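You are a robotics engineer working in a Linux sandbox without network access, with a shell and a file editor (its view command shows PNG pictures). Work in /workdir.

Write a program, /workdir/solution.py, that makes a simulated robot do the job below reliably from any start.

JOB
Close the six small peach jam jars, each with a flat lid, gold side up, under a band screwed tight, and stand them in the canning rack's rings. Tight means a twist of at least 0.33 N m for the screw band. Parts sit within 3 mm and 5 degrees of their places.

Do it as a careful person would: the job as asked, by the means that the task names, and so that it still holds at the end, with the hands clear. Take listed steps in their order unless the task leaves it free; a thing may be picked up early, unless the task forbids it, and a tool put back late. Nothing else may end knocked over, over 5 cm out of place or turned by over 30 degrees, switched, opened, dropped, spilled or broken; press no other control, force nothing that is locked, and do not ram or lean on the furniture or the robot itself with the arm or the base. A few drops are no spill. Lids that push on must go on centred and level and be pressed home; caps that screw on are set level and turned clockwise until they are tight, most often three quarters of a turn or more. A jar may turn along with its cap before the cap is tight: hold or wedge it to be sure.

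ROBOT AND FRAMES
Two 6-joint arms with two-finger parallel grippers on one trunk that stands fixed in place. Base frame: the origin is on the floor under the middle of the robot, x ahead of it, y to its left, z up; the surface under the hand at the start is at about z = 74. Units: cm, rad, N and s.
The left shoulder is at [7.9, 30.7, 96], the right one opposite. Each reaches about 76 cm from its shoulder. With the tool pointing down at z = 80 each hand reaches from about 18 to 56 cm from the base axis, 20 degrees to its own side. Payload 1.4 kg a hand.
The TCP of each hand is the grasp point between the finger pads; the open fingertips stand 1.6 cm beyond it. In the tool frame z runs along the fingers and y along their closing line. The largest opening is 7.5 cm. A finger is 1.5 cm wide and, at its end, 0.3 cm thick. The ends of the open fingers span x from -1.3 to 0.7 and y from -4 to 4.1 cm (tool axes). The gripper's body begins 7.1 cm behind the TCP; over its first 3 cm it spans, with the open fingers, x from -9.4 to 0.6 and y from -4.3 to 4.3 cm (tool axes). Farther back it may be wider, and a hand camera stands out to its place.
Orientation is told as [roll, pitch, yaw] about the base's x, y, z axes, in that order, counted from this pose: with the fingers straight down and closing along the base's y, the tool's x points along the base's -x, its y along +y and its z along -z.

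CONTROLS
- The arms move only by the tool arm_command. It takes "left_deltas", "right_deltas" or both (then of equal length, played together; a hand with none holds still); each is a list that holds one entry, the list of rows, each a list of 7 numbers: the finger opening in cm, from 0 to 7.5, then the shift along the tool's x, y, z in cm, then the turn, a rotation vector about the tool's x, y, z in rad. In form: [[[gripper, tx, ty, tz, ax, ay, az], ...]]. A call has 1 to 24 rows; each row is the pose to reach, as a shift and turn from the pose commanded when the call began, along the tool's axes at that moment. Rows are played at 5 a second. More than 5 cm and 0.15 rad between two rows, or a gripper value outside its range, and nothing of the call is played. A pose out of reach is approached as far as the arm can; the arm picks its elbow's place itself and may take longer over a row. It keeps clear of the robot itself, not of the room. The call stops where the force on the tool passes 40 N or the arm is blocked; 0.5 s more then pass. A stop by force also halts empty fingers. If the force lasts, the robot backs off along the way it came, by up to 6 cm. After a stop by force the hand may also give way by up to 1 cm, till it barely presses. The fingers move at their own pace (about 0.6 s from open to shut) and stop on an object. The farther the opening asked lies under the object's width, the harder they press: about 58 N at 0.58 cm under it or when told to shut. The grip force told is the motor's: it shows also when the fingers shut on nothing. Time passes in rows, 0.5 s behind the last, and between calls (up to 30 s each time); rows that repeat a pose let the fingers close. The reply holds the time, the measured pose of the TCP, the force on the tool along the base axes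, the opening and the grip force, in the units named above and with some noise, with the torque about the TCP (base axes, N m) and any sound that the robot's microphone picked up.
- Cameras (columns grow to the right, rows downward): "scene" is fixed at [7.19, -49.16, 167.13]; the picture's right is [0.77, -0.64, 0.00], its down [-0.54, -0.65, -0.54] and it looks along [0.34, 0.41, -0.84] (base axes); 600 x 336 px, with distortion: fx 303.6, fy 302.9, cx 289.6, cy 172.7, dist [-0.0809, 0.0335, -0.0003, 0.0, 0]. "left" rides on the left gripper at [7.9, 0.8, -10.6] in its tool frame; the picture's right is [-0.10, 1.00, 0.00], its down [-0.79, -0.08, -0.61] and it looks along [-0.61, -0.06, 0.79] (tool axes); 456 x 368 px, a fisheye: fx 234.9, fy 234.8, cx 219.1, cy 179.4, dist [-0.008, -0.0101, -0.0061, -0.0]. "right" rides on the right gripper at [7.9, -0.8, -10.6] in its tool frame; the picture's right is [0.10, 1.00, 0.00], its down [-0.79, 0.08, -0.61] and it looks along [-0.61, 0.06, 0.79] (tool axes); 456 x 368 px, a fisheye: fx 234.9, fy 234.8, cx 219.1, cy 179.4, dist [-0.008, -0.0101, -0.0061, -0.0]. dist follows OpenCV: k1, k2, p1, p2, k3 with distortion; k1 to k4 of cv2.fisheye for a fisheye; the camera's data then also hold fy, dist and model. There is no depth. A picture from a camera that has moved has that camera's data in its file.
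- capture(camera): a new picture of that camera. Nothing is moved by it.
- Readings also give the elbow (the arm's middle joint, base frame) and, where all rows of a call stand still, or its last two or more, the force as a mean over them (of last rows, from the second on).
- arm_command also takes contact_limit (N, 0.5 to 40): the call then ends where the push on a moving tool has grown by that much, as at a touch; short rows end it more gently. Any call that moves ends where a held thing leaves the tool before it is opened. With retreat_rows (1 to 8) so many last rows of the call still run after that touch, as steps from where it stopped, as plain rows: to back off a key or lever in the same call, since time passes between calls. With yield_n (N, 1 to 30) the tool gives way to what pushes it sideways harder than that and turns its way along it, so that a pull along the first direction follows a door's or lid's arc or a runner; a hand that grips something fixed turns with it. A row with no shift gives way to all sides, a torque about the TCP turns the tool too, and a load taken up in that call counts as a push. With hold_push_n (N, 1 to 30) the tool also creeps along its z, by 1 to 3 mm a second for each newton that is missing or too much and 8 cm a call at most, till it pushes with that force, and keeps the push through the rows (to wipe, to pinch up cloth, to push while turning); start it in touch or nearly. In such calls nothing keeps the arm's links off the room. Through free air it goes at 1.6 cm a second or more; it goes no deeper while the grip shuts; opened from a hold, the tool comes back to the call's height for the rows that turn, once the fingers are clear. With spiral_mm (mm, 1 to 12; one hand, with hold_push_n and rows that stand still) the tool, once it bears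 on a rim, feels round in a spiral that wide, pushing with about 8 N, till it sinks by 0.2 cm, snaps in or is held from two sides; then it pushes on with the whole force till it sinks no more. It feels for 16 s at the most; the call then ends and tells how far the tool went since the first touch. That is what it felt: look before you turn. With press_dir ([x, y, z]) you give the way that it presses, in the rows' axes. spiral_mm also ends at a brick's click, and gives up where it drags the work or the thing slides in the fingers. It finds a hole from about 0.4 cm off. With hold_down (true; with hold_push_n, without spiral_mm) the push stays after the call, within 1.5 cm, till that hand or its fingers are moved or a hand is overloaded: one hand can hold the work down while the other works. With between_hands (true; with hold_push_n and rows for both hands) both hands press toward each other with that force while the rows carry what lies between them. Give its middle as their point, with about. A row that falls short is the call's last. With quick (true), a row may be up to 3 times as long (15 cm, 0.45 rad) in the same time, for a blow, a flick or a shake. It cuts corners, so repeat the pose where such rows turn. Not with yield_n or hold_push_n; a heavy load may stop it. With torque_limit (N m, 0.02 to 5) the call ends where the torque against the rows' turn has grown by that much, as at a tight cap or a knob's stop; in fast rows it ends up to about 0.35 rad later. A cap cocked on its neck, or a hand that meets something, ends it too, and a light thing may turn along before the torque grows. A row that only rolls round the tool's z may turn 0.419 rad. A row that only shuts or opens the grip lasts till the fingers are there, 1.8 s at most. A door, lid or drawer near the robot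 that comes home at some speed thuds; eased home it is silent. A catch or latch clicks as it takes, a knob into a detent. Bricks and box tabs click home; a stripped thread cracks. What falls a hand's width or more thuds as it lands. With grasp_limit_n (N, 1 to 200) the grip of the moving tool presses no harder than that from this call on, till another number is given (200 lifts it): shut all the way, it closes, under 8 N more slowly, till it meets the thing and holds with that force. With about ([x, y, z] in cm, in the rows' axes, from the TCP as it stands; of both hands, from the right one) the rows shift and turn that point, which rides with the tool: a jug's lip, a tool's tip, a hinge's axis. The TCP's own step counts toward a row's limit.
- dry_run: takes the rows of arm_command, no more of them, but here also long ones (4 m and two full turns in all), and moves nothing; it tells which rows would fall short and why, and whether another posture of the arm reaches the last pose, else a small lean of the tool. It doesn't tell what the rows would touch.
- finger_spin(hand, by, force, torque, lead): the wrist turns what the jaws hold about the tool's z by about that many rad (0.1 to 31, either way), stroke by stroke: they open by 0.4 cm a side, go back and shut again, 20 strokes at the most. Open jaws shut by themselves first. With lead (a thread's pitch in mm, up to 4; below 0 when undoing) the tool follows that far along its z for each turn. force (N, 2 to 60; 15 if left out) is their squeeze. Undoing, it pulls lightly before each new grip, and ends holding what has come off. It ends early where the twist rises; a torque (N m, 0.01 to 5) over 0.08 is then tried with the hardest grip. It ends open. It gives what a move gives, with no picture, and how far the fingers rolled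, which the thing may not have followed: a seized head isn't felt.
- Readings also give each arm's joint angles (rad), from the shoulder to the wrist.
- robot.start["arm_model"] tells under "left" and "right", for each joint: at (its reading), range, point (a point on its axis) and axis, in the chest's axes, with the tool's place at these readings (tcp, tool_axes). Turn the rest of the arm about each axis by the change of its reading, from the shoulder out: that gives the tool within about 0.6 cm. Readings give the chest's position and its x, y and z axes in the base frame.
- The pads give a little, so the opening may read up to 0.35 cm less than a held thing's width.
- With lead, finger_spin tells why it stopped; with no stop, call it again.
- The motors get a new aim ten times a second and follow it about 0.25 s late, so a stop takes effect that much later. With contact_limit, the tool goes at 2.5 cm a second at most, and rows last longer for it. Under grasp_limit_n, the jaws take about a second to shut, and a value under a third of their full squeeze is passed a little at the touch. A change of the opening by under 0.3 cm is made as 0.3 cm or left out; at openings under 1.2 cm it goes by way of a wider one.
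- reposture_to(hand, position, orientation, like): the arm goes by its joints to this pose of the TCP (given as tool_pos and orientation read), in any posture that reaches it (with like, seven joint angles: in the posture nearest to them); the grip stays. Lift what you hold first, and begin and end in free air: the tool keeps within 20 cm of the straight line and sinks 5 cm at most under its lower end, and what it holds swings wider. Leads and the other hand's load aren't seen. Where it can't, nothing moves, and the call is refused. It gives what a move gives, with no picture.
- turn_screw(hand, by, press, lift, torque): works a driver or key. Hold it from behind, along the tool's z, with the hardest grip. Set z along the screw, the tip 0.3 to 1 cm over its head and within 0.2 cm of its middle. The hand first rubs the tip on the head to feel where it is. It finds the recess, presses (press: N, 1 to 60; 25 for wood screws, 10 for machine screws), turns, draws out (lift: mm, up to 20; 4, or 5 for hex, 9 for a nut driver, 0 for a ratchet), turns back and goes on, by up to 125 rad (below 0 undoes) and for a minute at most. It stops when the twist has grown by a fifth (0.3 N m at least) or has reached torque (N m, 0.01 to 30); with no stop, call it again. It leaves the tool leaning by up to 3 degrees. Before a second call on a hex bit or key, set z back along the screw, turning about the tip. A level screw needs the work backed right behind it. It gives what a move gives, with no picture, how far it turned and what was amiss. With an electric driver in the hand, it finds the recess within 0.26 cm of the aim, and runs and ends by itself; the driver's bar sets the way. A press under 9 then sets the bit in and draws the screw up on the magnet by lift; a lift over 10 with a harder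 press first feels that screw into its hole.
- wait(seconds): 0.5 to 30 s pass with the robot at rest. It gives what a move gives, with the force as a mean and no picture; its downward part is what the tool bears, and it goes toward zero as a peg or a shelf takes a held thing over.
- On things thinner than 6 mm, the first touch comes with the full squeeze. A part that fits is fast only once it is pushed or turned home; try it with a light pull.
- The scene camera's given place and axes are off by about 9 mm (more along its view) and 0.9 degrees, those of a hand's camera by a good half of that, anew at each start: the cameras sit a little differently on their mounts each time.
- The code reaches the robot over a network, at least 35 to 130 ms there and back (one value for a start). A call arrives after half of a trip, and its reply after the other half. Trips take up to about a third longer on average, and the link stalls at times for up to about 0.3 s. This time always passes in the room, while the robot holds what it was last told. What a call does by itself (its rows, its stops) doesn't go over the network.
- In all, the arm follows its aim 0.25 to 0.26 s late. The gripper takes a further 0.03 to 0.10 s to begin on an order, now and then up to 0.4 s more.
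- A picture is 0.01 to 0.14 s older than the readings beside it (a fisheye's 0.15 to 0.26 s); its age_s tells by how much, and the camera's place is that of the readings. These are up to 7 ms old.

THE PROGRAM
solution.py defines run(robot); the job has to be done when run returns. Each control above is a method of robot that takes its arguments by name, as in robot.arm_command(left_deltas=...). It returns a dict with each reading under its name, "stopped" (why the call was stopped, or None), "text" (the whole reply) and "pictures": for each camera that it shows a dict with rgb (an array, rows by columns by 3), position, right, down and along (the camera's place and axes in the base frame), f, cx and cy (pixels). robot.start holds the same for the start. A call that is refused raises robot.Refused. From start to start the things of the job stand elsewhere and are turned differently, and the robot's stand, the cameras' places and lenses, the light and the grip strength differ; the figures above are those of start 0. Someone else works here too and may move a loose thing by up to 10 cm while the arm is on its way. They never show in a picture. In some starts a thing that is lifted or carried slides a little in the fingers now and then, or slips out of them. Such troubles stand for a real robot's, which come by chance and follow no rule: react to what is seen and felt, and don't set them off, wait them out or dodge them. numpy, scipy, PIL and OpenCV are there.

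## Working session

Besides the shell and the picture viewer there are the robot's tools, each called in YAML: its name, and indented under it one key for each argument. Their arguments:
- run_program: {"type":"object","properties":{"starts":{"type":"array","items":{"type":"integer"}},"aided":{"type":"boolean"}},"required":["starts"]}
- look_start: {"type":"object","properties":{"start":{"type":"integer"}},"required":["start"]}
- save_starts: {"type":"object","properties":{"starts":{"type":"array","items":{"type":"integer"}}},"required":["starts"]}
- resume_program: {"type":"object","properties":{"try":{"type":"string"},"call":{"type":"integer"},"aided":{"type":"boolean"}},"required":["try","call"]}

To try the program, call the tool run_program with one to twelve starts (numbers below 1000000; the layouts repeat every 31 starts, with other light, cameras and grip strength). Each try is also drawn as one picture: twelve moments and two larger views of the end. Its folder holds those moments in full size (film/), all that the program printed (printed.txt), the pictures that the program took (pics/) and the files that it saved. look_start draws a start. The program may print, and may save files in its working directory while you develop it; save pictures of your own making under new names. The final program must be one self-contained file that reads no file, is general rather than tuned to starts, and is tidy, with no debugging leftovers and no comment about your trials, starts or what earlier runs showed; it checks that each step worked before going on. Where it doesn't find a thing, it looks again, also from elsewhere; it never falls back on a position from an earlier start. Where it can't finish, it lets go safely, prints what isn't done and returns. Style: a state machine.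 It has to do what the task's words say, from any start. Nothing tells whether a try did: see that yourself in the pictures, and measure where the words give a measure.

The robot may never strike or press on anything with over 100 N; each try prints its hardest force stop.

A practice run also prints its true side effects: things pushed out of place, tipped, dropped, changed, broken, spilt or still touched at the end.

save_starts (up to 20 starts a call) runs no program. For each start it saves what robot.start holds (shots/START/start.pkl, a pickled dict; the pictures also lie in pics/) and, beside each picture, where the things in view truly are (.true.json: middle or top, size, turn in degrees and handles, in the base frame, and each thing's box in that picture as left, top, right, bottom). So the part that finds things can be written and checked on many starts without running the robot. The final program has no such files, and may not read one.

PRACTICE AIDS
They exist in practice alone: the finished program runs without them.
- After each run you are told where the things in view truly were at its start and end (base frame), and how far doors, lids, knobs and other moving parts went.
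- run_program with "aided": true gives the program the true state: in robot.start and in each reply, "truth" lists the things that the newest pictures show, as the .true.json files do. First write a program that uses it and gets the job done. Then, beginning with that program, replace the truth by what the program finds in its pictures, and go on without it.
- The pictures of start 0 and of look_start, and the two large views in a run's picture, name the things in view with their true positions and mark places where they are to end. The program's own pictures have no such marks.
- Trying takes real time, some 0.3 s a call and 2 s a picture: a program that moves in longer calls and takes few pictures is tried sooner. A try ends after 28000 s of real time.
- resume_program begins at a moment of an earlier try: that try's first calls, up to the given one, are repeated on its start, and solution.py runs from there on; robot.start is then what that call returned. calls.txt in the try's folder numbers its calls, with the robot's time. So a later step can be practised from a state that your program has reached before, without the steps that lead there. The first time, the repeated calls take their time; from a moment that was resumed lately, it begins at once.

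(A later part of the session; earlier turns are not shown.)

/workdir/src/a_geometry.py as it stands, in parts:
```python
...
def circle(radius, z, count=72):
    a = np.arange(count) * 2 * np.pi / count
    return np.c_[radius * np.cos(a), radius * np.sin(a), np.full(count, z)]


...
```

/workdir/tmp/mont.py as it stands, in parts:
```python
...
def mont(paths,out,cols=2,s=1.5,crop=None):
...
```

```bash
cd /workdir && cat src/c_arm.py dev/offline.py
```

```text
# ---------------------------------------------------------------- one arm

OPEN = 7.5
FINGERTIPS = np.array([[0.63, -3.86, 1.12], [0.63, 3.86, 1.12]])    # their corners seen by the camera


class Setback(Exception):
    """A step did not work; the state machine looks again and decides anew."""


class Arm:
    """An arm with its camera. Poses are true ones, as far as the calibration knows them."""

    def __init__(self, link, name):
        self.link, self.name = link, name
        start = link.reply
        chest = frame(np.array(start["chest axes"]).T, start["chest position"])
        self.chain = Chain(start["arm_model"][name], chest)
        self.read_mount = inverse(self.read_pose) @ Picture(start["pictures"][name]).read_pose
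        self.mount = self.read_mount
        self.hidden = None
        self.opening = OPEN
        self.rack_views = []
        self.greys = []

    def reading(self, what):
        return self.link.reply[f"{self.name}_{what}"]

    @property
    def read_pose(self):
        R = Rotation.from_euler("xyz", self.reading("orientation")).as_matrix()
        return frame(R @ TOOL_DOWN, self.reading("tool_pos"))

    @property
    def joints(self):
        read = np.array(self.reading("joint angles"))[JOINTS]
        fine = self.chain.read_joints(self.read_pose, read)
        return read if fine is None else fine

    @property
    def pose(self):
        return self.chain.true_pose(self.joints)

    @property
    def width(self):
        return self.reading("finger_gap")

    def look(self):
        picture = Picture(self.link.call("capture", camera=self.name)["pictures"][self.name], hidden=self.hidden)
        picture.joints = self.joints
        picture.tool = self.chain.true_pose(picture.joints)
        picture.pose = picture.tool @ self.mount
        return picture

    def reaches(self, *poses, margin=0.06):
        return all(self.chain.true_joints(T, self.chain.first_guess(T), margin) is not None for T in poses)

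    def swing(self, A, B, share):
        """A pose on the way from A to B that goes round the shoulder."""
        shoulder = self.chain.points[0]
        a, b = self.chain.heading_to(A[:3, 3]), self.chain.heading_to(B[:3, 3])
        return turned(between(A, turned(B, a - b, shoulder), share), (b - a) * share, shoulder)

    def leg(self, A, B, speed, straight=False):
        """Rows from A to B that start and end gently, at up to speed cm a row."""
        way = (lambda s: between(A, B, s)) if straight else (lambda s: self.swing(A, B, s))
        marks = [way(s) for s in np.linspace(0, 1, 5)]
        length = sum(np.linalg.norm(Q[:3, 3] - P[:3, 3]) for P, Q in zip(marks, marks[1:]))
        turn = sum(np.linalg.norm(rotvec(Q[:3, :3] @ P[:3, :3].T)) for P, Q in zip(marks, marks[1:]))
        cruise = int(np.ceil(max(length / speed, turn / 0.125, 1e-3)))
        paces = np.array([0.3, 0.7] + [1.0] * (cruise - 2) + [0.7, 0.3] if cruise > 1 else [0.6, 0.4])
        return [way(s) for s in np.cumsum(paces) / paces.sum()]

    def play(self, poses, opening=None, **options):
        """Follow the poses row by row; returns why the arm stopped early, or None."""
        if opening is not None:
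            self.opening = opening
        q, aims = self.joints, []
        for T in poses:
            q = self.chain.true_joints(T, q, margin=0.0)
            if q is None:
                raise Setback(f"a pose is out of the {self.name} arm's reach")
            aims.append(self.chain.read_pose(q))
        origin = self.read_pose
        for first in range(0, len(aims), 24):
            steps = [inverse(origin) @ T for T in aims[first:first + 24]]
            stopped = self.rows([[*D[:3, 3], *rotvec(D[:3, :3])] for D in steps], **options)
            if stopped:
                return stopped
            origin = aims[first + len(steps) - 1]
        return None

    def rows(self, rows, **options):
        rows = [[float(v) for v in (self.opening, *row)] for row in rows]
        return self.link.call("arm_command", **{f"{self.name}_deltas": [rows]}, **options)["stopped"]

    def move(self, *goals, speed=3.5, straight=False, **options):
        poses, start = [], self.pose
        for goal in goals:
            poses += self.leg(start, goal, speed, straight)
            start = goal
        return self.play(poses + [start], **options)

    def settle(self, goal, within, tries=4):
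        """Creep to the goal until the tool is this near it along each of its axes; tells whether it is."""
        for attempt in range(tries + 1):
            here = self.pose
            error = inverse(here) @ goal
            if np.all(np.abs(error[:3, 3]) < within) and np.linalg.norm(rotvec(error[:3, :3])) < 0.015:
                return True
            if attempt < tries:
                self.play(self.leg(here, goal, 1.0, straight=True))
        return False

    def grip(self, opening, force=200):
        self.opening = opening
        self.rows([[0.0] * 6] * 2, grasp_limit_n=force)

    # ---- calibration on the rack's grid of holes

    def note_rack(self, picture):
        """Keep what a picture tells of the camera's pose over the rack's grid."""
        self.greys.append(picture.bright)
        found = find_holes(picture)
        if found is None:
            return None
        pixels, cells, turn = found
        holes = np.c_[cells * HOLE_PITCH, np.zeros(len(cells))]
        R = rot([0, 0, turn])
        guess = inverse(frame(R, np.mean(picture.on_plane(pixels, PLATE) - holes @ R.T, axis=0))) @ picture.pose

        def moved(x):
            return guess @ frame(rot(x[3:]), x[:3])

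        fit = least_squares(lambda x: (picture.image_of(apply(inverse(moved(x)), holes)) - pixels).ravel(),
                            np.zeros(6), loss="soft_l1", f_scale=0.3)
        if np.median(np.abs(fit.fun)) > 0.25:
            return None
        camera = moved(fit.x)
        self.rack_views.append((picture.joints, camera, holes))
        return apply(picture.pose @ inverse(camera), holes)

    def calibrate(self, picture):
        """Fit the joints' offsets, the base and the camera's mount; returns the rack's pose, or None."""
        grey = np.median(self.greys, axis=0)
        tips = find_fingertips(grey, picture.image_of(apply(inverse(self.read_mount), FINGERTIPS)))
        chain, views = self.chain, self.rack_views
        prior = np.r_[np.radians([0.3, 0.4, 2.5, 2.0, 2.5]), [0.5] * 3, [0.007] * 3, 0.6, 0.006, 0.015, 9, 9, 1]
        first = chain.true_pose(views[0][0]) @ self.mount @ inverse(views[0][1])
        first = frame(rot([0, 0, rotvec(first[:3, :3])[2]]), [*first[:2, 3], PLATE])

        def adopt(x):
            chain.offsets = np.r_[0.0, x[:5]]
            self.mount = frame(rot(x[8:11]) @ self.read_mount[:3, :3], self.read_mount[:3, 3] + x[5:8])
            R = rot([x[12], x[13], 0])
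            chain.base = frame(R, chain.points[0] - R @ chain.points[0] + [0, 0, x[11]])
            return frame(rot([0, 0, x[16]]) @ first[:3, :3], first[:3, 3] + [x[14], x[15], 0])

        def align(grid):
            """For each view, the whole steps and quarter turns that lay its holes on the common grid."""
            shifts = []
            for q, camera, holes in views:
                seen = inverse(grid) @ chain.true_pose(q) @ self.mount @ inverse(camera)
                R = rot([0, 0, np.round(rotvec(seen[:3, :3])[2] / (np.pi / 2)) * np.pi / 2])
                middle = holes.mean(axis=0)
                steps = np.round((apply(seen, middle) - R @ middle) / HOLE_PITCH) * [1, 1, 0]
                shifts.append(frame(R, steps * HOLE_PITCH))
            return shifts

        def errors(x, shifts, trust):
            grid, found = adopt(x), []
            for (q, camera, holes), shift in zip(views, shifts):
                E = inverse(chain.true_pose(q)) @ grid @ shift @ camera @ inverse(self.mount)
                found.append(np.r_[trust * E[:3, 3] / 0.06, cv2.Rodrigues(E[:3, :3])[0].ravel() / 0.002])
            fingers = (picture.image_of(apply(inverse(self.mount), FINGERTIPS)) - tips).ravel() / 0.25
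            return np.concatenate([*found, fingers, x / prior])

        x = np.zeros(len(prior))
        for trust in (0.0, 0.3, 1.0):
            shifts = align(adopt(x))
            fit = least_squares(errors, x, args=(shifts, trust), loss="soft_l1", f_scale=2, x_scale=prior, max_nfev=12)
            x = fit.x
        self.misfit = float(np.sqrt(np.mean(fit.fun[:-len(prior)] ** 2)))
        self.hidden = gripper_mask(grey, tips)
        grid = adopt(x)
        rack = rack_in_grid(np.vstack([apply(shift, view[2]) for view, shift in zip(views, shifts)]))
        return None if rack is None or self.misfit > 2.5 else grid @ rack


def gripper_mask(grey, tips):
    """The pixels that the open hand hides, from the median of its pictures."""
    u, v = np.round(tips.mean(axis=0)).astype(int)
    level = (np.median(grey[v + 130:v + 170, u - 40:u + 40]) + np.median(grey[v - 60:v + 40, u - 30:u + 30])) / 2
    dark = grey < level
    dark[:int(tips[:, 1].min()) - 4] = False
    dark[v + 135:] = True
    _, labels = cv2.connectedComponents(dark.astype(np.uint8))
    return cv2.dilate((labels == labels[-1, u]).astype(np.uint8), np.ones((5, 5), np.uint8)) > 0


def rack_in_grid(holes):
    """The rack's pose in a grid of which these holes were seen, or None if they leave it open."""
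    cells = np.round(holes[:, :2] / HOLE_PITCH).astype(int)
    options = []
    for size, turn in ((HOLE_COUNT, 0.0), (HOLE_COUNT[::-1], np.pi / 2)):
        middle = np.median(cells, axis=0).astype(int) - size // 2
        for step in np.ndindex(13, 13):
            low = middle + np.array(step) - 6
            inside = np.all((cells >= low) & (cells < low + size), axis=1).sum()
            options.append((inside, *(low + (size - 1) / 2) * HOLE_PITCH, turn))
    (count, x, y, turn), (second, *_) = sorted(options, reverse=True)[:2]
    return frame(rot([0, 0, turn]), [x, y, 0]) if count >= second + 3 and count > 0.9 * len(cells) else None


class Link:
    """The robot, with its newest readings."""

    def __init__(self, robot):
        self.robot, self.reply = robot, dict(robot.start)

    def call(self, control, **arguments):
        try:
            reply = getattr(self.robot, control)(**arguments)
        except self.robot.Refused as refusal:
            raise Setback(f"{control} was refused: {refusal}") from None
        self.reply.update(reply)
        return reply


import pickle,sys,glob,json,time
for f in sorted(glob.glob('/workdir/src/[a-y]_*.py')): exec(compile(open(f).read(),f,'exec'))
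sys.path.insert(0,'/workdir/tmp'); from mont import mont
np.set_printoptions(linewidth=200,suppress=True,precision=2)
class FakeRobot:
    Refused=KeyError
    def __init__(s,start): s.start=start
    def capture(s,camera): return {'pictures':{camera:s.next}}
def old_log(s,n=99):
    log=pickle.load(open(f'/workdir/runs/004_start{s}/log.pkl','rb')); link=Link(FakeRobot(log[0][1])); arms={h:Arm(link,h) for h in HANDS}; out={}; racks={}
    for h,a in arms.items():
        E=[e for e in log if e[0]=='pic' and e[1]==h and e[2]=='rack']
        def look(e): link.reply.update(e[4]); link.robot.next=e[3]; return a.look()
        for e in E[:n]: p=look(e); a.note_rack(p)
        racks[h]=a.calibrate(p); out[h]=[look(e) for e in E]
    return log[0][1]['truth'],arms,out,racks
def draw(p,shape,pose,im,s):
    pts,_=contour(p,shape,pose)
    for u in p.project(apply(pose,pts)): cv2.circle(im,tuple(np.round((u+.5)*s-.5).astype(int).tolist()),1,(255,0,0),-1)
```

View /workdir/start0/pics/000_scene.png

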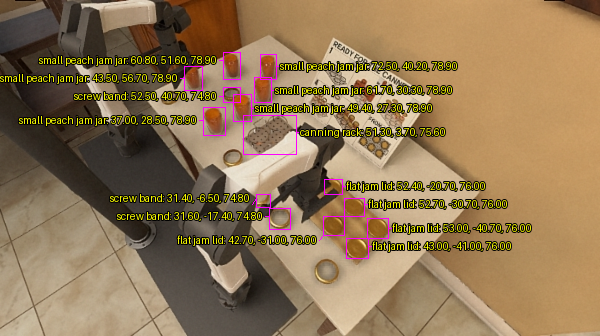

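```bash
cd /workdir && cat solution.py | tail -70; cat shots/0/*scene*.true.json 2>/dev/null | head -60; ls shots/0 shots/0/pics pics | head -40; cat tmp/mont.py tmp/up.py
```

```text
    def ik(s,G,q,it=40):
        q=np.array(q,float); W=np.array([1,1,1,15,15,15.])
        for _ in range(it):
            T,Jm=s.jac(q); e=np.r_[G[:3,3]-T[:3,3],cv2.Rodrigues(G[:3,:3]@T[:3,:3].T)[0].ravel()]*W
            if np.abs(e).max()<0.01: return q,True
            Jm=Jm*W[:,None]; dq=np.linalg.solve(Jm.T@Jm+0.05*np.eye(6),Jm.T@e)
            q=np.clip(q+dq*min(1,0.4/np.abs(dq).max()),s.lim[:,0],s.lim[:,1])
        return q,False
def toolR(az,tilt,spin=0):
    return rv([0,0,az])@rv([0,-tilt,0])@R0@rv([0,0,spin])
import pickle,time
class X:
    """experiment helper"""
    def __init__(s,robot,model=None):
        s.robot=robot; s.r=robot.start; s.log=[]
        m=model or robot.start['arm_model']
        s.kin={h:Kin(m[h]) for h in ('left','right')}
        s.cmd={h:pose(s.r,h) for h in ('left','right')}
        s.g={h:7.5 for h in ('left','right')}
        s.log.append(('start',dict(robot.start)))
    def q(s,h): return np.array(s.r[h+'_joint angles'])[J]
    def pose(s,h): return pose(s.r,h)
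    def rows(s,h,Ts,g=None,**kw):
        if g is not None: s.g[h]=g
        r=None
        for i in range(0,len(Ts),24):
            rows=[]
            for T in Ts[i:i+24]:
                D=inv(s.cmd[h])@T; rows.append([float(s.g[h]),*map(float,D[:3,3]),*map(float,lg(D[:3,:3]))])
            r=s.robot.arm_command(**{h+'_deltas':[rows]},**kw); s.r=r; s.cmd[h]=Ts[i:i+24][-1].copy()
            s.log.append(('move',h,s.cmd[h].copy(),{k:v for k,v in r.items() if k!='pictures'}))
            if r['stopped']:
                print('STOP',r['stopped']); s.cmd[h]=s.pose(h); break
        return r
    def line(s,A,B,v=4,w=0.14):
        d=B[:3,3]-A[:3,3]; a=lg(B[:3,:3]@A[:3,:3].T)
        n=max(1,int(np.ceil(max(np.linalg.norm(d)/v,np.linalg.norm(a)/w))))
        return [T_(rv(a*k/n)@A[:3,:3],A[:3,3]+d*k/n) for k in range(1,n+1)]
    def ok(s,h,Ts):
        q=s.q(h)
        for T in Ts:
            q,ok=s.kin[h].ik(T,q)
            if not ok or np.any(q<s.kin[h].lim[:,0]+0.03) or np.any(q>s.kin[h].lim[:,1]-0.03): return False
        return True
    def go(s,h,T,g=None,hold=1,v=4,w=0.14,**kw):
        Ts=s.line(s.cmd[h],T,v,w)
        if not s.ok(h,Ts): print('unreachable',h,T[:3,3]); return None
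        return s.rows(h,Ts+[T]*hold,g,**kw)
    def cap(s,c,tag=''):
        r=s.robot.capture(camera=c); p=r['pictures'][c]
        s.log.append(('pic',c,tag,p,{k:v for k,v in s.r.items() if k!='pictures'},r.get('truth'),s.cmd[c].copy() if c in s.cmd else None)); return p
    def save(s): pickle.dump(s.log,open('log.pkl','wb'))
def run(robot):
    np.set_printoptions(linewidth=200,suppress=True,precision=1)
    x=X(robot); h='right'; k=x.kin[h]; rng=np.random.default_rng(0)
    G=T_(toolR(0.3,0.1),[38,-22,88]); x.go(h,G,v=2,hold=3)
    qg,_=k.ik(G,x.q(h)); qm=lambda: k.ik(x.pose(h),x.q(h))[0]
    for a in [0,2,4,6,8,10,12,14,16,14,12,10,8,6,4,2,0,-2,-4,-6,-8,-10,-12]:
        x.rows(h,[k.fk(qg+a/1000)]*2); print('hyst',a,(qm()-qg)*1000)
    for mode in ('slow','dither','slow','dither','slow','dither'):
        G=T_(toolR(rng.uniform(-.4,.6),rng.uniform(0,.5)),[rng.uniform(28,45),rng.uniform(-40,-15),rng.uniform(84,90)])
        qg,_=k.ik(G,x.q(h)); A=x.cmd[h]; L=x.line(A,G,1.0,0.05); n=len(L); idx=sorted(set(int(round((n-1)*(0.5-0.5*np.cos(np.pi*t)))) for t in np.linspace(0,1,max(6,n*2//3))))
        x.rows(h,[L[i] for i in idx]+[G]); qc=qg.copy(); out=[]
        for it in range(5):
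            e=qg-qm(); out.append(((x.pose(h)[:3,3]-G[:3,3])*10))
            if mode=='slow': qc=qc+e*1.0; x.rows(h,[k.fk(qc)]*2)
            else:
                if it: qc=qc+e
                x.rows(h,[k.fk(qc+a/1000) for a in (12,12,-10,-10,8,8,-6,-6,4,4,-2,-2,0)])
        print(mode,*out,'cmd-meas',(qc-qm())*1000)
pics:

shots/0:
pics
start.pkl

shots/0/pics:
000_left.json
000_left.png
000_left.true.json
000_right.json
000_right.png
000_right.true.json
000_scene.json
000_scene.png
000_scene.true.json
import sys,cv2,numpy as np
def mont(paths,out,cols=2,s=1.5,crop=None):
    ims=[]
    for p in paths:
        im=cv2.imread(p) if isinstance(p,str) else p
        if crop: im=im[crop[1]:crop[3],crop[0]:crop[2]]
        im=cv2.resize(im,None,fx=s,fy=s,interpolation=cv2.INTER_CUBIC if s>1 else cv2.INTER_AREA)
        if isinstance(p,str): cv2.putText(im,p.split('/')[-1][:-4],(4,14),0,0.5,(0,255,0),1)
        ims.append(im)
    H=max(i.shape[0] for i in ims);W=max(i.shape[1] for i in ims)
    rows=(len(ims)+cols-1)//cols
    M=np.zeros((rows*H,cols*W,3),np.uint8)
    for k,i in enumerate(ims): M[k//cols*H:k//cols*H+i.shape[0],k%cols*W:k%cols*W+i.shape[1]]=i
    cv2.imwrite(out,M)
if __name__=='__main__':
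    a=sys.argv
    crop=None
    if a[4].startswith('c='): crop=[int(x) for x in a.pop(4)[2:].split(',')]
    mont(a[4:],a[1],int(a[2]),float(a[3]),crop)
import sys,cv2
def up(p,o,s=3,crop=None):
    im=cv2.imread(p)
    if crop: im=im[crop[1]:crop[3],crop[0]:crop[2]]
    cv2.imwrite(o,cv2.resize(im,None,fx=s,fy=s,interpolation=cv2.INTER_CUBIC))
if __name__=='__main__':
    a=sys.argv
    up(a[1],a[2],float(a[3]) if len(a)>3 else 3,[int(x) for x in a[4:8]] if len(a)>4 else None)
```

```bash
cd /workdir && cat shots/0/pics/000_scene.true.json | head -c 1500; cat > tmp/lay.py <<'E'
import json,cv2,numpy as np,sys
sys.path.insert(0,'/workdir/tmp'); from mont import mont
ims=[]
for s in range(20):
    th={}
    for c in ('scene','left','right'):
        d=json.load(open(f'/workdir/shots/{s}/pics/000_{c}.true.json'))
        L=d if isinstance(d,list) else d.get('things',d)
        for t in L:
            p=t.get('middle') or t.get('top'); th[(t['name'],round(p[0]),round(p[1]))]=t
    k=2.6; im=np.full((int(90*k),int(145*k),3),255,np.uint8)
    P=lambda x,y:(int((80-y)*k),int((88-x)*k))
    for sy in (30,-30):
        cv2.circle(im,P(6,sy),int(46*k),(200,200,200),1); cv2.circle(im,P(6,sy),int(60*k),(230,200,200),1); cv2.circle(im,P(6,sy),4,(0,0,0),-1)
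    for (n,_,_),t in th.items():
        p=t.get('middle') or t.get('top')
        if 'jar' in n: cv2.circle(im,P(*p[:2]),int(3.35*k),(0,120,255),-1)
        elif 'lid' in n: cv2.circle(im,P(*p[:2]),int(3.35*k),(0,200,200),-1)
        elif 'band' in n: cv2.circle(im,P(*p[:2]),int(3.6*k),(0,120,0),2)
        elif 'rack' in n:
            a=np.radians(t['turn']) if 'turn' in t else 0; sz=t['size']
            R=np.array([[np.cos(a),-np.sin(a)],[np.sin(a),np.cos(a)]])
            c=[np.array(p[:2])+R@[i*sz[0]/2,j*sz[1]/2] for i,j in ((1,1),(1,-1),(-1,-1),(-1,1))]
            cv2.polylines(im,[np.array([P(*q) for q in c])],True,(90,90,90),2)
    cv2.putText(im,str(s),(4,16),0,.6,(0,0,255),2); cv2.rectangle(im,(0,0),(im.shape[1]-1,im.shape[0]-1),(0,0,0),1)
    ims.append(im)
mont(ims,'/workdir/tmp/a.png',4,1.0)
E
python tmp/lay.py
```

```text
{"time_s": 0.0, "things": [{"name": "canning rack", "centre": [51.3, 3.7, 75.6], "size": [31.8, 18.4, 3.2], "yaw": -88.0, "tilt": 0, "foot_top_z": [74.0, 77.2], "box": [243, 115, 296, 154]}, {"name": "small peach jam jar", "centre": [43.5, 56.7, 78.9], "size": [6.7, 6.7, 9.8], "yaw": 111.0, "tilt": 0, "foot_top_z": [74.0, 83.8], "box": [184, 66, 202, 90]}, {"name": "flat jam lid", "centre": [42.4, -21.0, 76.0], "size": [6.7, 6.7, 0.4], "yaw": -178.0, "tilt": 0, "foot_top_z": [75.8, 76.2]}, {"name": "small peach jam jar", "centre": [72.5, 40.2, 78.9], "size": [6.7, 6.7, 9.8], "yaw": -143.0, "tilt": 0, "foot_top_z": [74.0, 83.8], "box": [260, 54, 276, 79]}, {"name": "flat jam lid", "centre": [42.7, -31.0, 76.0], "size": [6.7, 6.7, 0.4], "yaw": -178.0, "tilt": 0, "foot_top_z": [75.8, 76.2], "box": [323, 216, 344, 235]}, {"name": "small peach jam jar", "centre": [37.0, 28.5, 78.9], "size": [6.7, 6.7, 9.8], "yaw": 84.0, "tilt": 0, "foot_top_z":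 [74.0, 83.8], "box": [203, 107, 225, 135]}, {"name": "flat jam lid", "centre": [43.0, -41.0, 76.0], "size": [6.7, 6.7, 0.4], "yaw": -178.0, "tilt": 0, "foot_top_z": [75.8, 76.2], "box": [346, 238, 368, 258]}, {"name": "small peach jam jar", "centre": [60.8, 51.6, 78.9], "size": [6.7, 6.7, 9.8], "yaw": 48.0, "tilt": 0, "foot_top_z": [74.0, 83.8], "box": [223, 52, 240, 79]}, {"name": "flat jam lid", "centre": [52.4, -20.7, 76.0], "size": [6.7, 6.7, 0.4], "yaw": -178.0, "tilt": 0, "foot_top_z": [75.8, 76.2], "box": [324, 179, 342, 194]}, {"namTraceback (most recent call last):
  File "/workdir/tmp/lay.py", line 10, in <module>
    p=t.get('middle') or t.get('top'); th[(t['name'],round(p[0]),round(p[1]))]=t
                                                           ~^^^
TypeError: 'NoneType' object is not subscriptable
```

```bash
cd /workdir && sed -i "s/t.get('middle') or t.get('top')/t['centre']/g; s/t\['turn'\]) if 'turn' in t else 0/t['yaw'])/" tmp/lay.py && python tmp/lay.py
```

```text
(no output)
```

View /workdir/tmp/a.png

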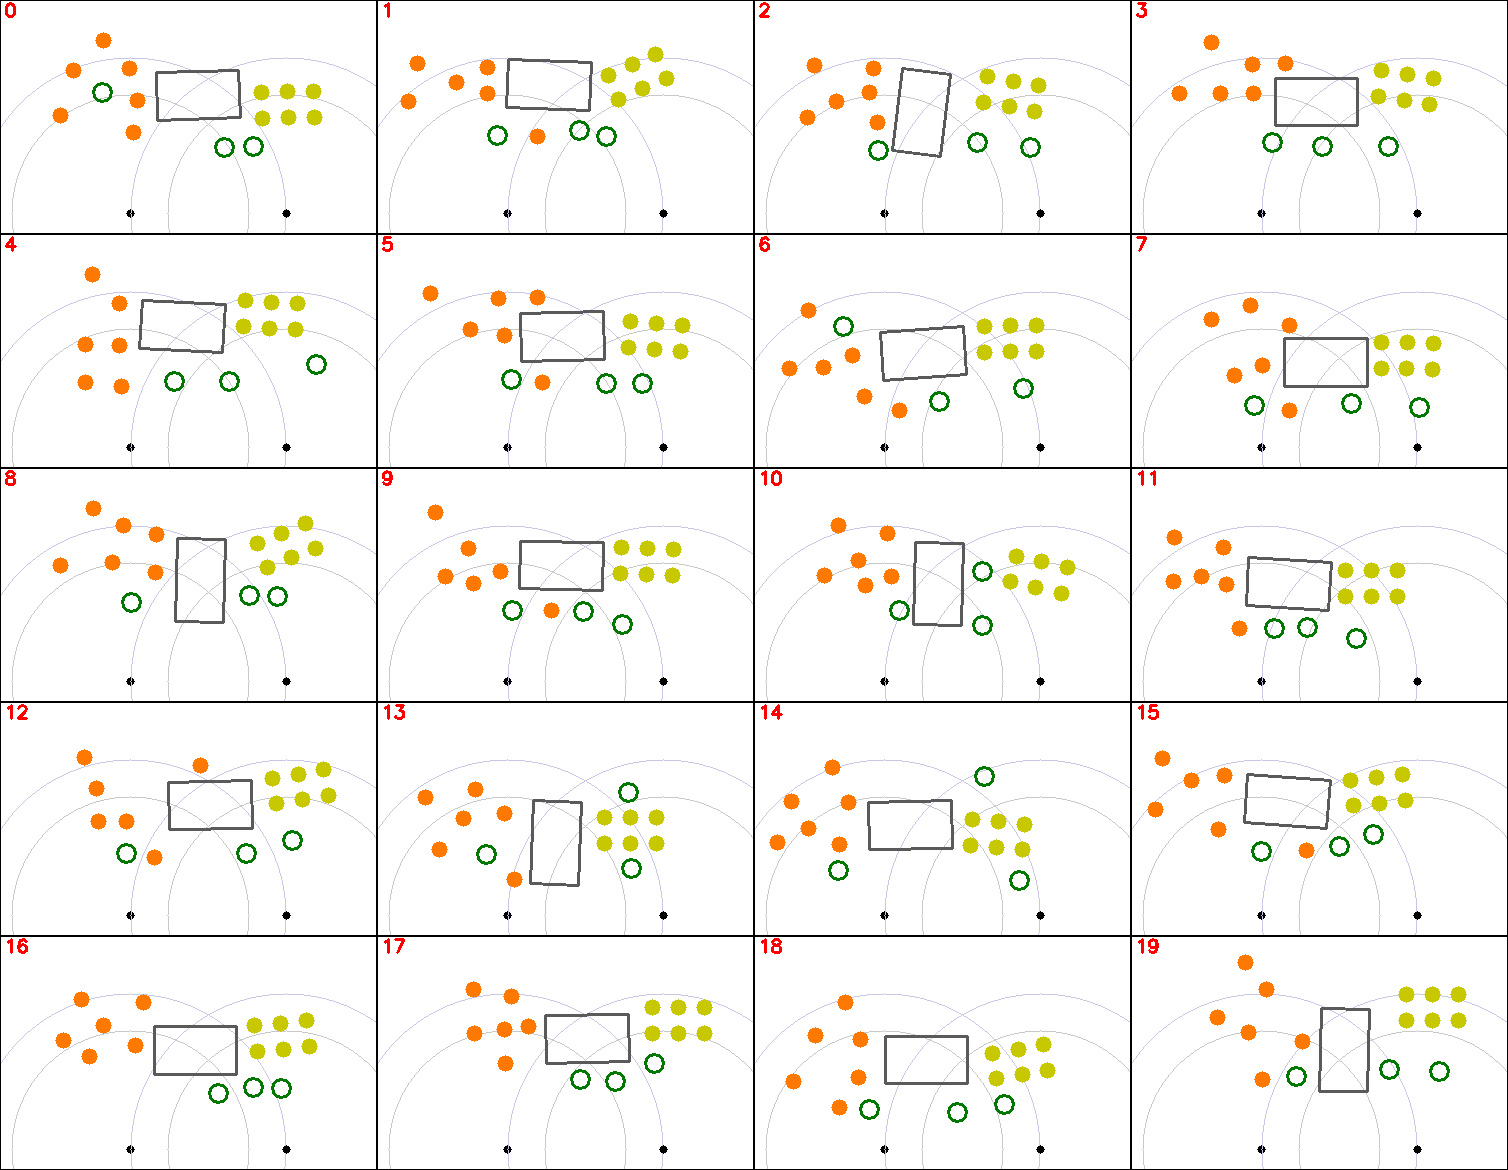

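```bash
cd /workdir && cat dev/e_cal.py; cat tmp/t10.py; ls runs/004_start0 runs/004_start0/pics | head -20; cat runs/005_start0/calls.txt | head -5; python - <<'E'
import pickle
s=pickle.load(open('/workdir/shots/0/start.pkl','rb'))
print(s.keys()); print(s['text'][:3000] if 'text' in s else None); print(s['arm_model'])
E
```

```text
def run(robot):
    x=X(robot); rng=np.random.default_rng(1)
    rack=[t for t in robot.start['truth'] if 'rack' in t['name']][0]; c=np.array(rack['centre'])
    base={'left':np.array([6,30.]),'right':np.array([6,-30.])}
    home={'left':T_(toolR(0,0),[28,45,97]),'right':T_(toolR(0,0),[28,-42,97])}
    for h in home: x.go(h,home[h])
    for h in home:
        for g in (7.5,5,2.5,0):
            x.go(h,home[h],g=g,hold=4); x.cap(h,'g')
        x.go(h,home[h],g=7.5,hold=4)
        n=0
        for it in range(2000):
            p=c+[rng.uniform(-24,4),rng.uniform(-16,16),0]; p[2]=rng.uniform(88,100)
            az=np.arctan2(*(p[:2]-base[h])[::-1])
            R=rv([0,0,az+rng.uniform(-.3,.3)])@rv([0,-rng.uniform(-0.1,0.8),0])@R0@rv([0,0,rng.uniform(-1.7,1.7)*(rng.random()<0.6)])
            T=T_(R,p); cam=ap(T,[7.9,0,-10.6])
            if cam[2]<90 or p[0]>50 or p[0]<22 or (h=='left' and p[1]<-8) or (h=='right' and p[1]>12): continue
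            v=R.T@(c-cam); v/=np.linalg.norm(v)
            if v@np.array([-0.3,0,0.95])<0.8 or v[0]<-0.62: continue
            if not x.ok(h,x.line(x.cmd[h],T)): continue
            x.go(h,T,hold=2); x.cap(h,'rack'); n+=1
            if n>=26: break
        up=x.cmd[h].copy(); up[2,3]=97; x.go(h,up); x.go(h,home[h])
    x.cap('scene'); x.save()
exec(open('dev/offline.py').read())
ALL=pickle.load(open('tmp/all.pkl','rb'))
mk={'band':lambda x:Shape([(x[0],x[1]),(x[0],x[2]),(x[3],1.55)],[(x[4],1.55),(x[5],0.0)]),'lid':lambda x:Shape([(x[0],x[1]),(x[0],x[1]+x[2])]),'jar':lambda x:Shape([(x[0],x[1])])}
X0={'band':[3.6,0.1,1.3,3.4,2.9,3.4],'lid':[3.35,1.9,0.2],'jar':[2.9,9.0]}
ims=[]
for kind,key in (('band','band'),('lid','lid'),('jar','jam jar')):
    obs=[]
    for s,(truth,pics,racks,hid) in ALL.items():
        yaw=np.radians(truth[0]['yaw'])
        for h in HANDS:
            r=racks[h]; a=rotvec(r[:3,:3])[2]; yw=a+((yaw-a+np.pi/2)%np.pi-np.pi/2)
            M=r@inverse(frame(rot([0,0,yw]),[*truth[0]['centre'][:2],PLATE]))
            for t in truth:
                if key not in t['name']: continue
                c=apply(M,[*t['centre'][:2],TABLE]); O=[]
                for p in pics[h]:
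                    if np.linalg.norm(p.pose[:3,3]-c)>32: continue
                    f=fit_shape(p,mk[kind](X0[kind]),frame(np.eye(3),c),5,height=0.01)
                    if f.seen>0.9 and f.support>0.4 and gap(f.place,c)<0.7: O.append((p,f))
                if len(O)>=3: obs.append((c,O[:8]))
    x=np.array(X0[kind]); n=len(x); cs=np.array([np.mean([f.place for p,f in O],0) for c,O in obs])
    for it in range(4):
        rows=[];rhs=[]
        for k,(c,O) in enumerate(obs):
            for p,f in O:
                T=frame(np.eye(3),cs[k]); sh=mk[kind](x); pts,nr=contour(p,sh,T); px=p.project(apply(T,pts)); off,ok,_=find_edges(p,px,nr,2.5)
                allp=lambda sh:np.vstack(sh.outline+sh.bore); idx=cKDTree(allp(sh)).query(pts)[1]
                Jm=np.zeros((len(pts),n+2*len(obs)))
                for j in range(n): Jm[:,j]=((p.project(apply(T,allp(mk[kind](x+1e-3*np.eye(n)[j]))[idx]))-px)*nr).sum(1)/1e-3
                for j in range(2): Jm[:,n+2*k+j]=((p.project(apply(T,pts)+1e-3*np.eye(3)[j])-px)*nr).sum(1)/1e-3
                w=ok/(1+(off/0.7)**2); rows.append(Jm*w[:,None]); rhs.append(off*w)
        A=np.vstack(rows);b=np.concatenate(rhs); d=np.linalg.solve(A.T@A+np.eye(A.shape[1])*3,A.T@b); x+=d[:n]; cs[:,:2]+=d[n:].reshape(-1,2)
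    print(kind,len(obs),x.round(3).tolist(),'centre err',np.std(cs-[c for c,O in obs],0),np.mean(cs-[c for c,O in obs],0))
    F=[(np.linalg.norm(p.pose[:3,3]-c),p,fit_shape(p,mk[kind](x),f.pose,3,height=0.01),k) for k,(c,O) in enumerate(obs) for p,f in O]
    print('  support',np.percentile([f[2].support for f in F],[5,50,95]),'scatter',np.std([f[2].place-cs[f[3]] for f in F],0))
    for d,p,f,k in sorted(F,key=lambda e:e[0])[:12:3]:
        u=np.round(p.project(apply(f.pose,[0,0,x[1]]))).astype(int); im=cv2.resize(p.rgb[...,::-1],None,fx=4,fy=4,interpolation=cv2.INTER_CUBIC); draw(p,mk[kind](x),f.pose,im,4)
        ims.append(cv2.getRectSubPix(im,(440,440),(u*4.).tolist()))
mont(ims,'tmp/a.png',4,1)
runs/004_start0:
calls.txt
film
film.png
log.pkl
pics
printed.txt
solution.py

runs/004_start0/pics:
000_left.json
000_left.png
000_right.json
000_right.png
000_scene.json
000_scene.png
004_left.json
004_left.png
007_left.json
007_left.png
1 2.4 s arm_command
2 3.5 s arm_command
3 4.5 s arm_command
4 5.5 s arm_command
5 6.5 s arm_command
dict_keys(['stopped', 'text', 'time', 'left_tool_pos', 'left_orientation', 'left_contact_force', 'left_wrist_torque', 'left_finger_gap', 'left_gripper_force', 'left_joint angles', 'left_elbow', 'right_tool_pos', 'right_orientation', 'right_contact_force', 'right_wrist_torque', 'right_finger_gap', 'right_gripper_force', 'right_joint angles', 'right_elbow', 'chest position', 'chest axes', 'pictures', 'arm_model'])
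time: 0.0
left_tool_pos: [29.57, 40.88, 95.28]
left_orientation: [0.016, 0.002, 0.002]
left_contact_force: [-0.4, 0.6, -0.3]
left_wrist_torque: [0.02, 0.03, -0.02]
left_finger_gap: 7.5
left_gripper_force: 0.1
left_joint angles: [-0.363, 0.108, 0.0, 1.82, 1.21, 1.587, -0.361]
left_elbow: [10.5, 31.71, 122.2]
right_tool_pos: [30.45, -25.06, 95.4]
right_orientation: [0.005, 0.002, -0.002]
right_contact_force: [0.2, 0.2, -0.7]
right_wrist_torque: [0.0, 0.0, -0.01]
right_finger_gap: 7.5
right_gripper_force: 0.0
right_joint angles: [0.168, 0.086, 0.0, 1.841, 1.216, 1.566, 0.168]
right_elbow: [10.21, -29.29, 122.3]
chest position: [0.01, -0.01, 96.0]
chest axes: [[1.0, -0.0004, 0.0], [0.0004, 1.0, 0.0], [0.0, 0.0, 1.0]]
{'left': {'at': [-0.36373, 0.10804, 0.0, 1.82055, 1.20951, 1.58581, -0.36198], 'range': [[-2.58309, 3.01942], [-1.53589, 2.05949], [0.0, 0.0], [0.03491, 3.05433], [-1.53589, 1.53589], [0.03491, 3.10669], [-2.05949, 2.05949]], 'point': [[6.0, 30.0, -4.09], [7.87, 30.71, 0.0], [7.87, 30.71, 0.0], [10.53, 31.72, 26.25], [33.94, 40.63, 23.29], [37.66, 42.05, 15.9], [33.96, 40.7, 12.36]], 'axis': [[0.0, 0.0, -1.0], [-0.3557, 0.9346, 0.0], [0.0, 0.0, 0.0], [-0.3557, 0.9346, 0.0], [-0.3557, 0.9346, 0.0], [0.9346, 0.3557, 0.0036], [0.0019, -0.0153, 0.9999]], 'slides': [False, False, False, False, False, False, False], 'tcp': [29.53, 40.89, -0.73], 'tool_axes': [[-1.0, -0.0017, 0.0019], [-0.0016, 0.9999, 0.0153], [-0.0019, 0.0153, -0.9999]]}, 'right': {'at': [0.16755, 0.085, 0.0, 1.84062, 1.21649, 1.56573, 0.16808], 'range': [[-2.58309, 3.01942], [-1.53589, 2.05949], [0.0, 0.0], [0.03491, 3.05433], [-1.53589, 1.53589], [0.03491, 3.10669], [-2.05949, 2.05949]], 'point': [[6.0, -30.0, -4.09], [7.97, -29.66, 0.0], [7.97, -29.66, 0.0], [10.18, -29.29, 26.3], [34.89, -25.11,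 23.42], [38.78, -24.46, 16.02], [34.88, -25.1, 12.49]], 'axis': [[0.0, 0.0, 1.0], [-0.1668, 0.986, 0.0], [0.0, 0.0, 0.0], [-0.1668, 0.986, 0.0], [-0.1668, 0.986, 0.0], [-0.986, -0.1668, 0.0005], [-0.0013, 0.0049, -1.0]], 'slides': [False, False, False, False, False, False, False], 'tcp': [30.46, -25.03, -0.6], 'tool_axes': [[-1.0, 0.0005, 0.0013], [0.0005, 1.0, 0.0049], [-0.0013, 0.0049, -1.0]]}}
```

```bash
cd /workdir && python tmp/mont.py tmp/a.png 3 1.1 $(ls runs/004_start0/pics/*.png | awk 'NR%5==1' | head -12)
```

```text
(no output)
```

View /workdir/tmp/a.png

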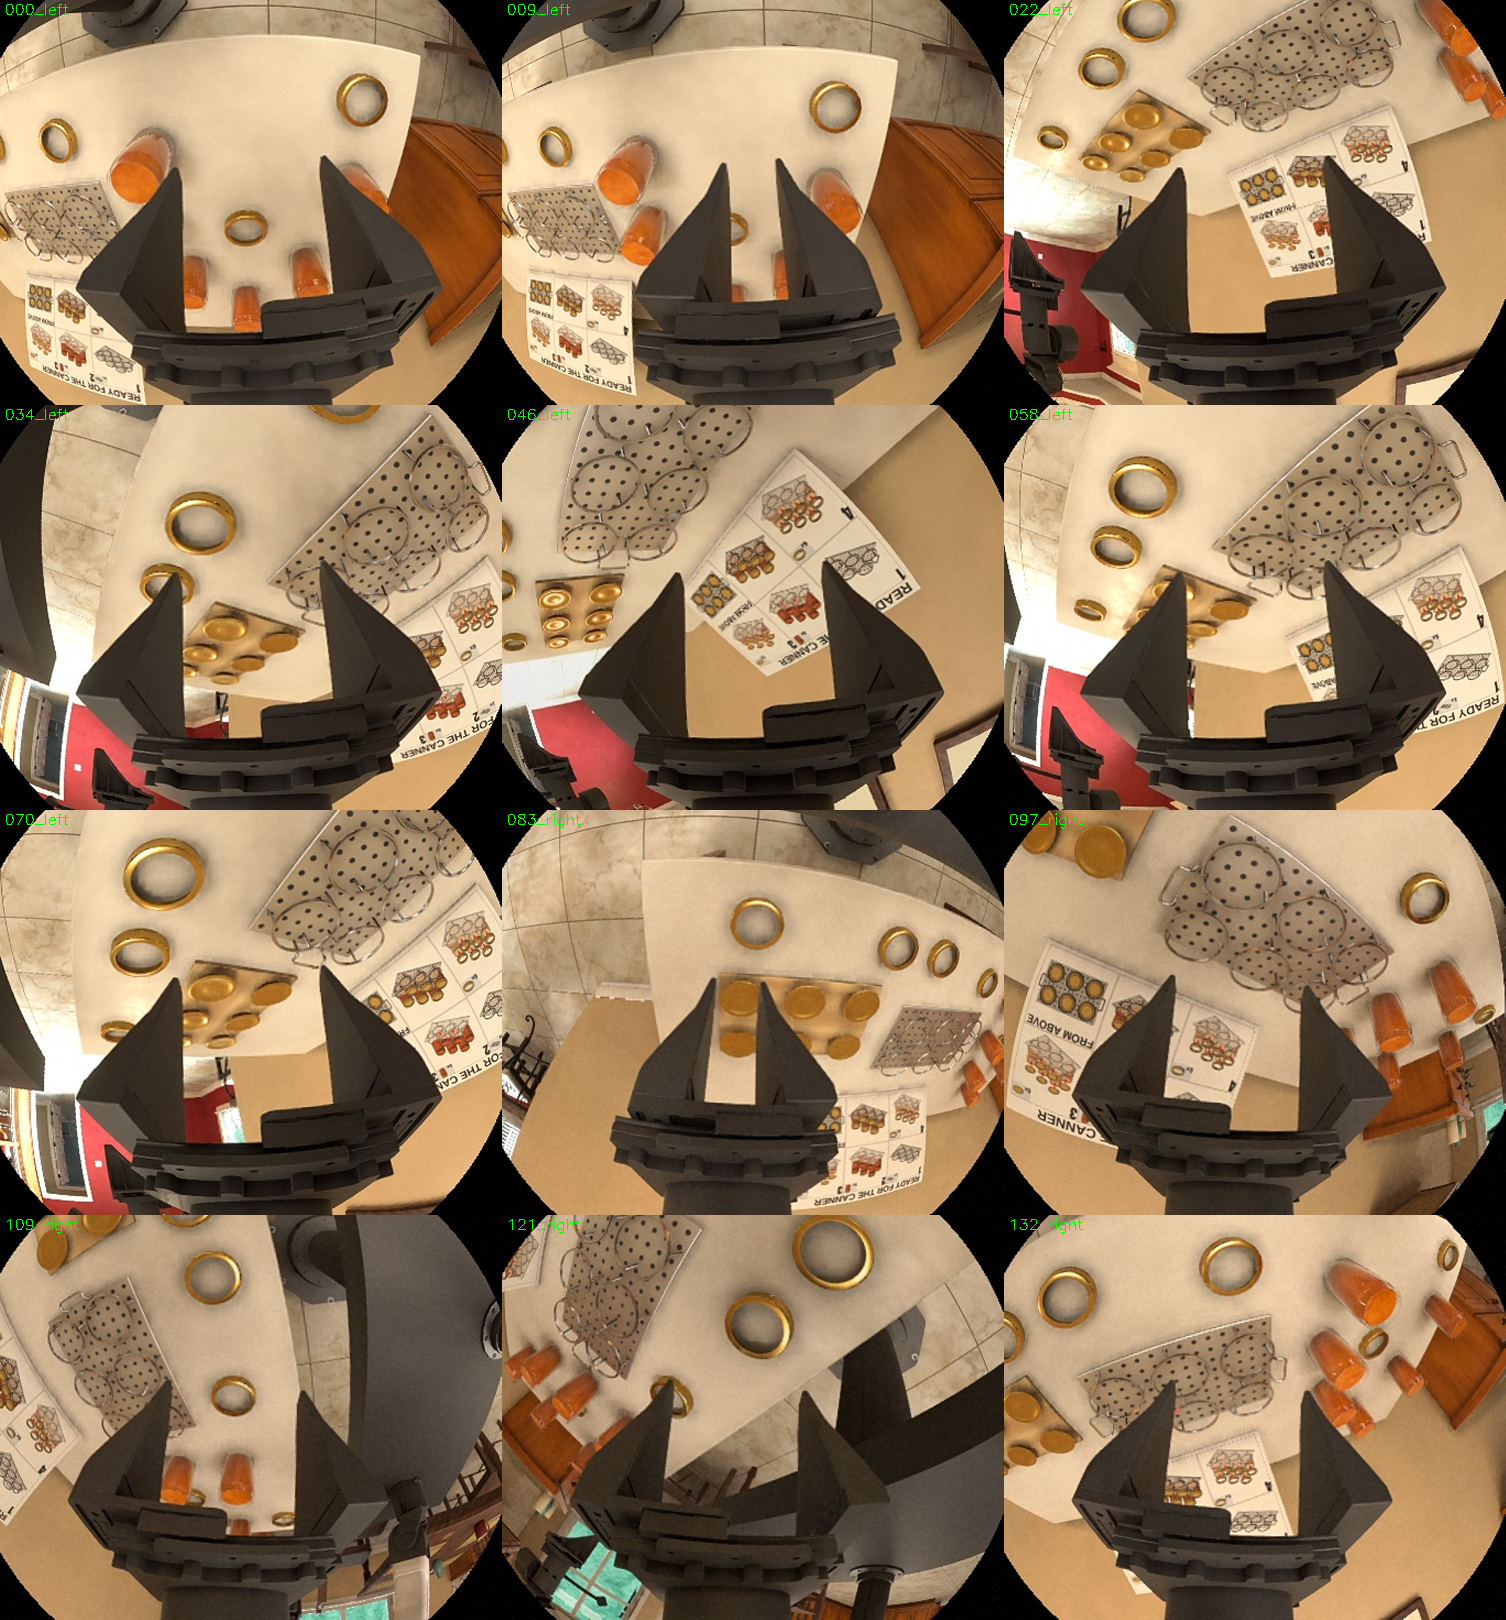

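```bash
cd /workdir && ls runs/004_start0/film runs/005_start0/film; python -c "
import cv2;print(cv2.imread('runs/004_start0/film/'+sorted(__import__('os').listdir('runs/004_start0/film'))[3]).shape)"; python tmp/mont.py tmp/a.png 2 1.2 $(ls runs/004_start0/film/* | awk 'NR==3||NR==5||NR==9||NR==11')
```

```text
runs/004_start0/film:
00_0s.png
01_13s.png
02_31s.png
03_43s.png
04_59s.png
05_70s.png
06_90s.png
07_102s.png
08_115s.png
09_130s.png
10_157s.png
11_164s.png

runs/005_start0/film:
00_0s.png
01_11s.png
02_16s.png
03_26s.png
04_38s.png
05_50s.png
06_56s.png
07_67s.png
08_80s.png
09_93s.png
10_99s.png
11_106s.png
(400, 640, 3)
```

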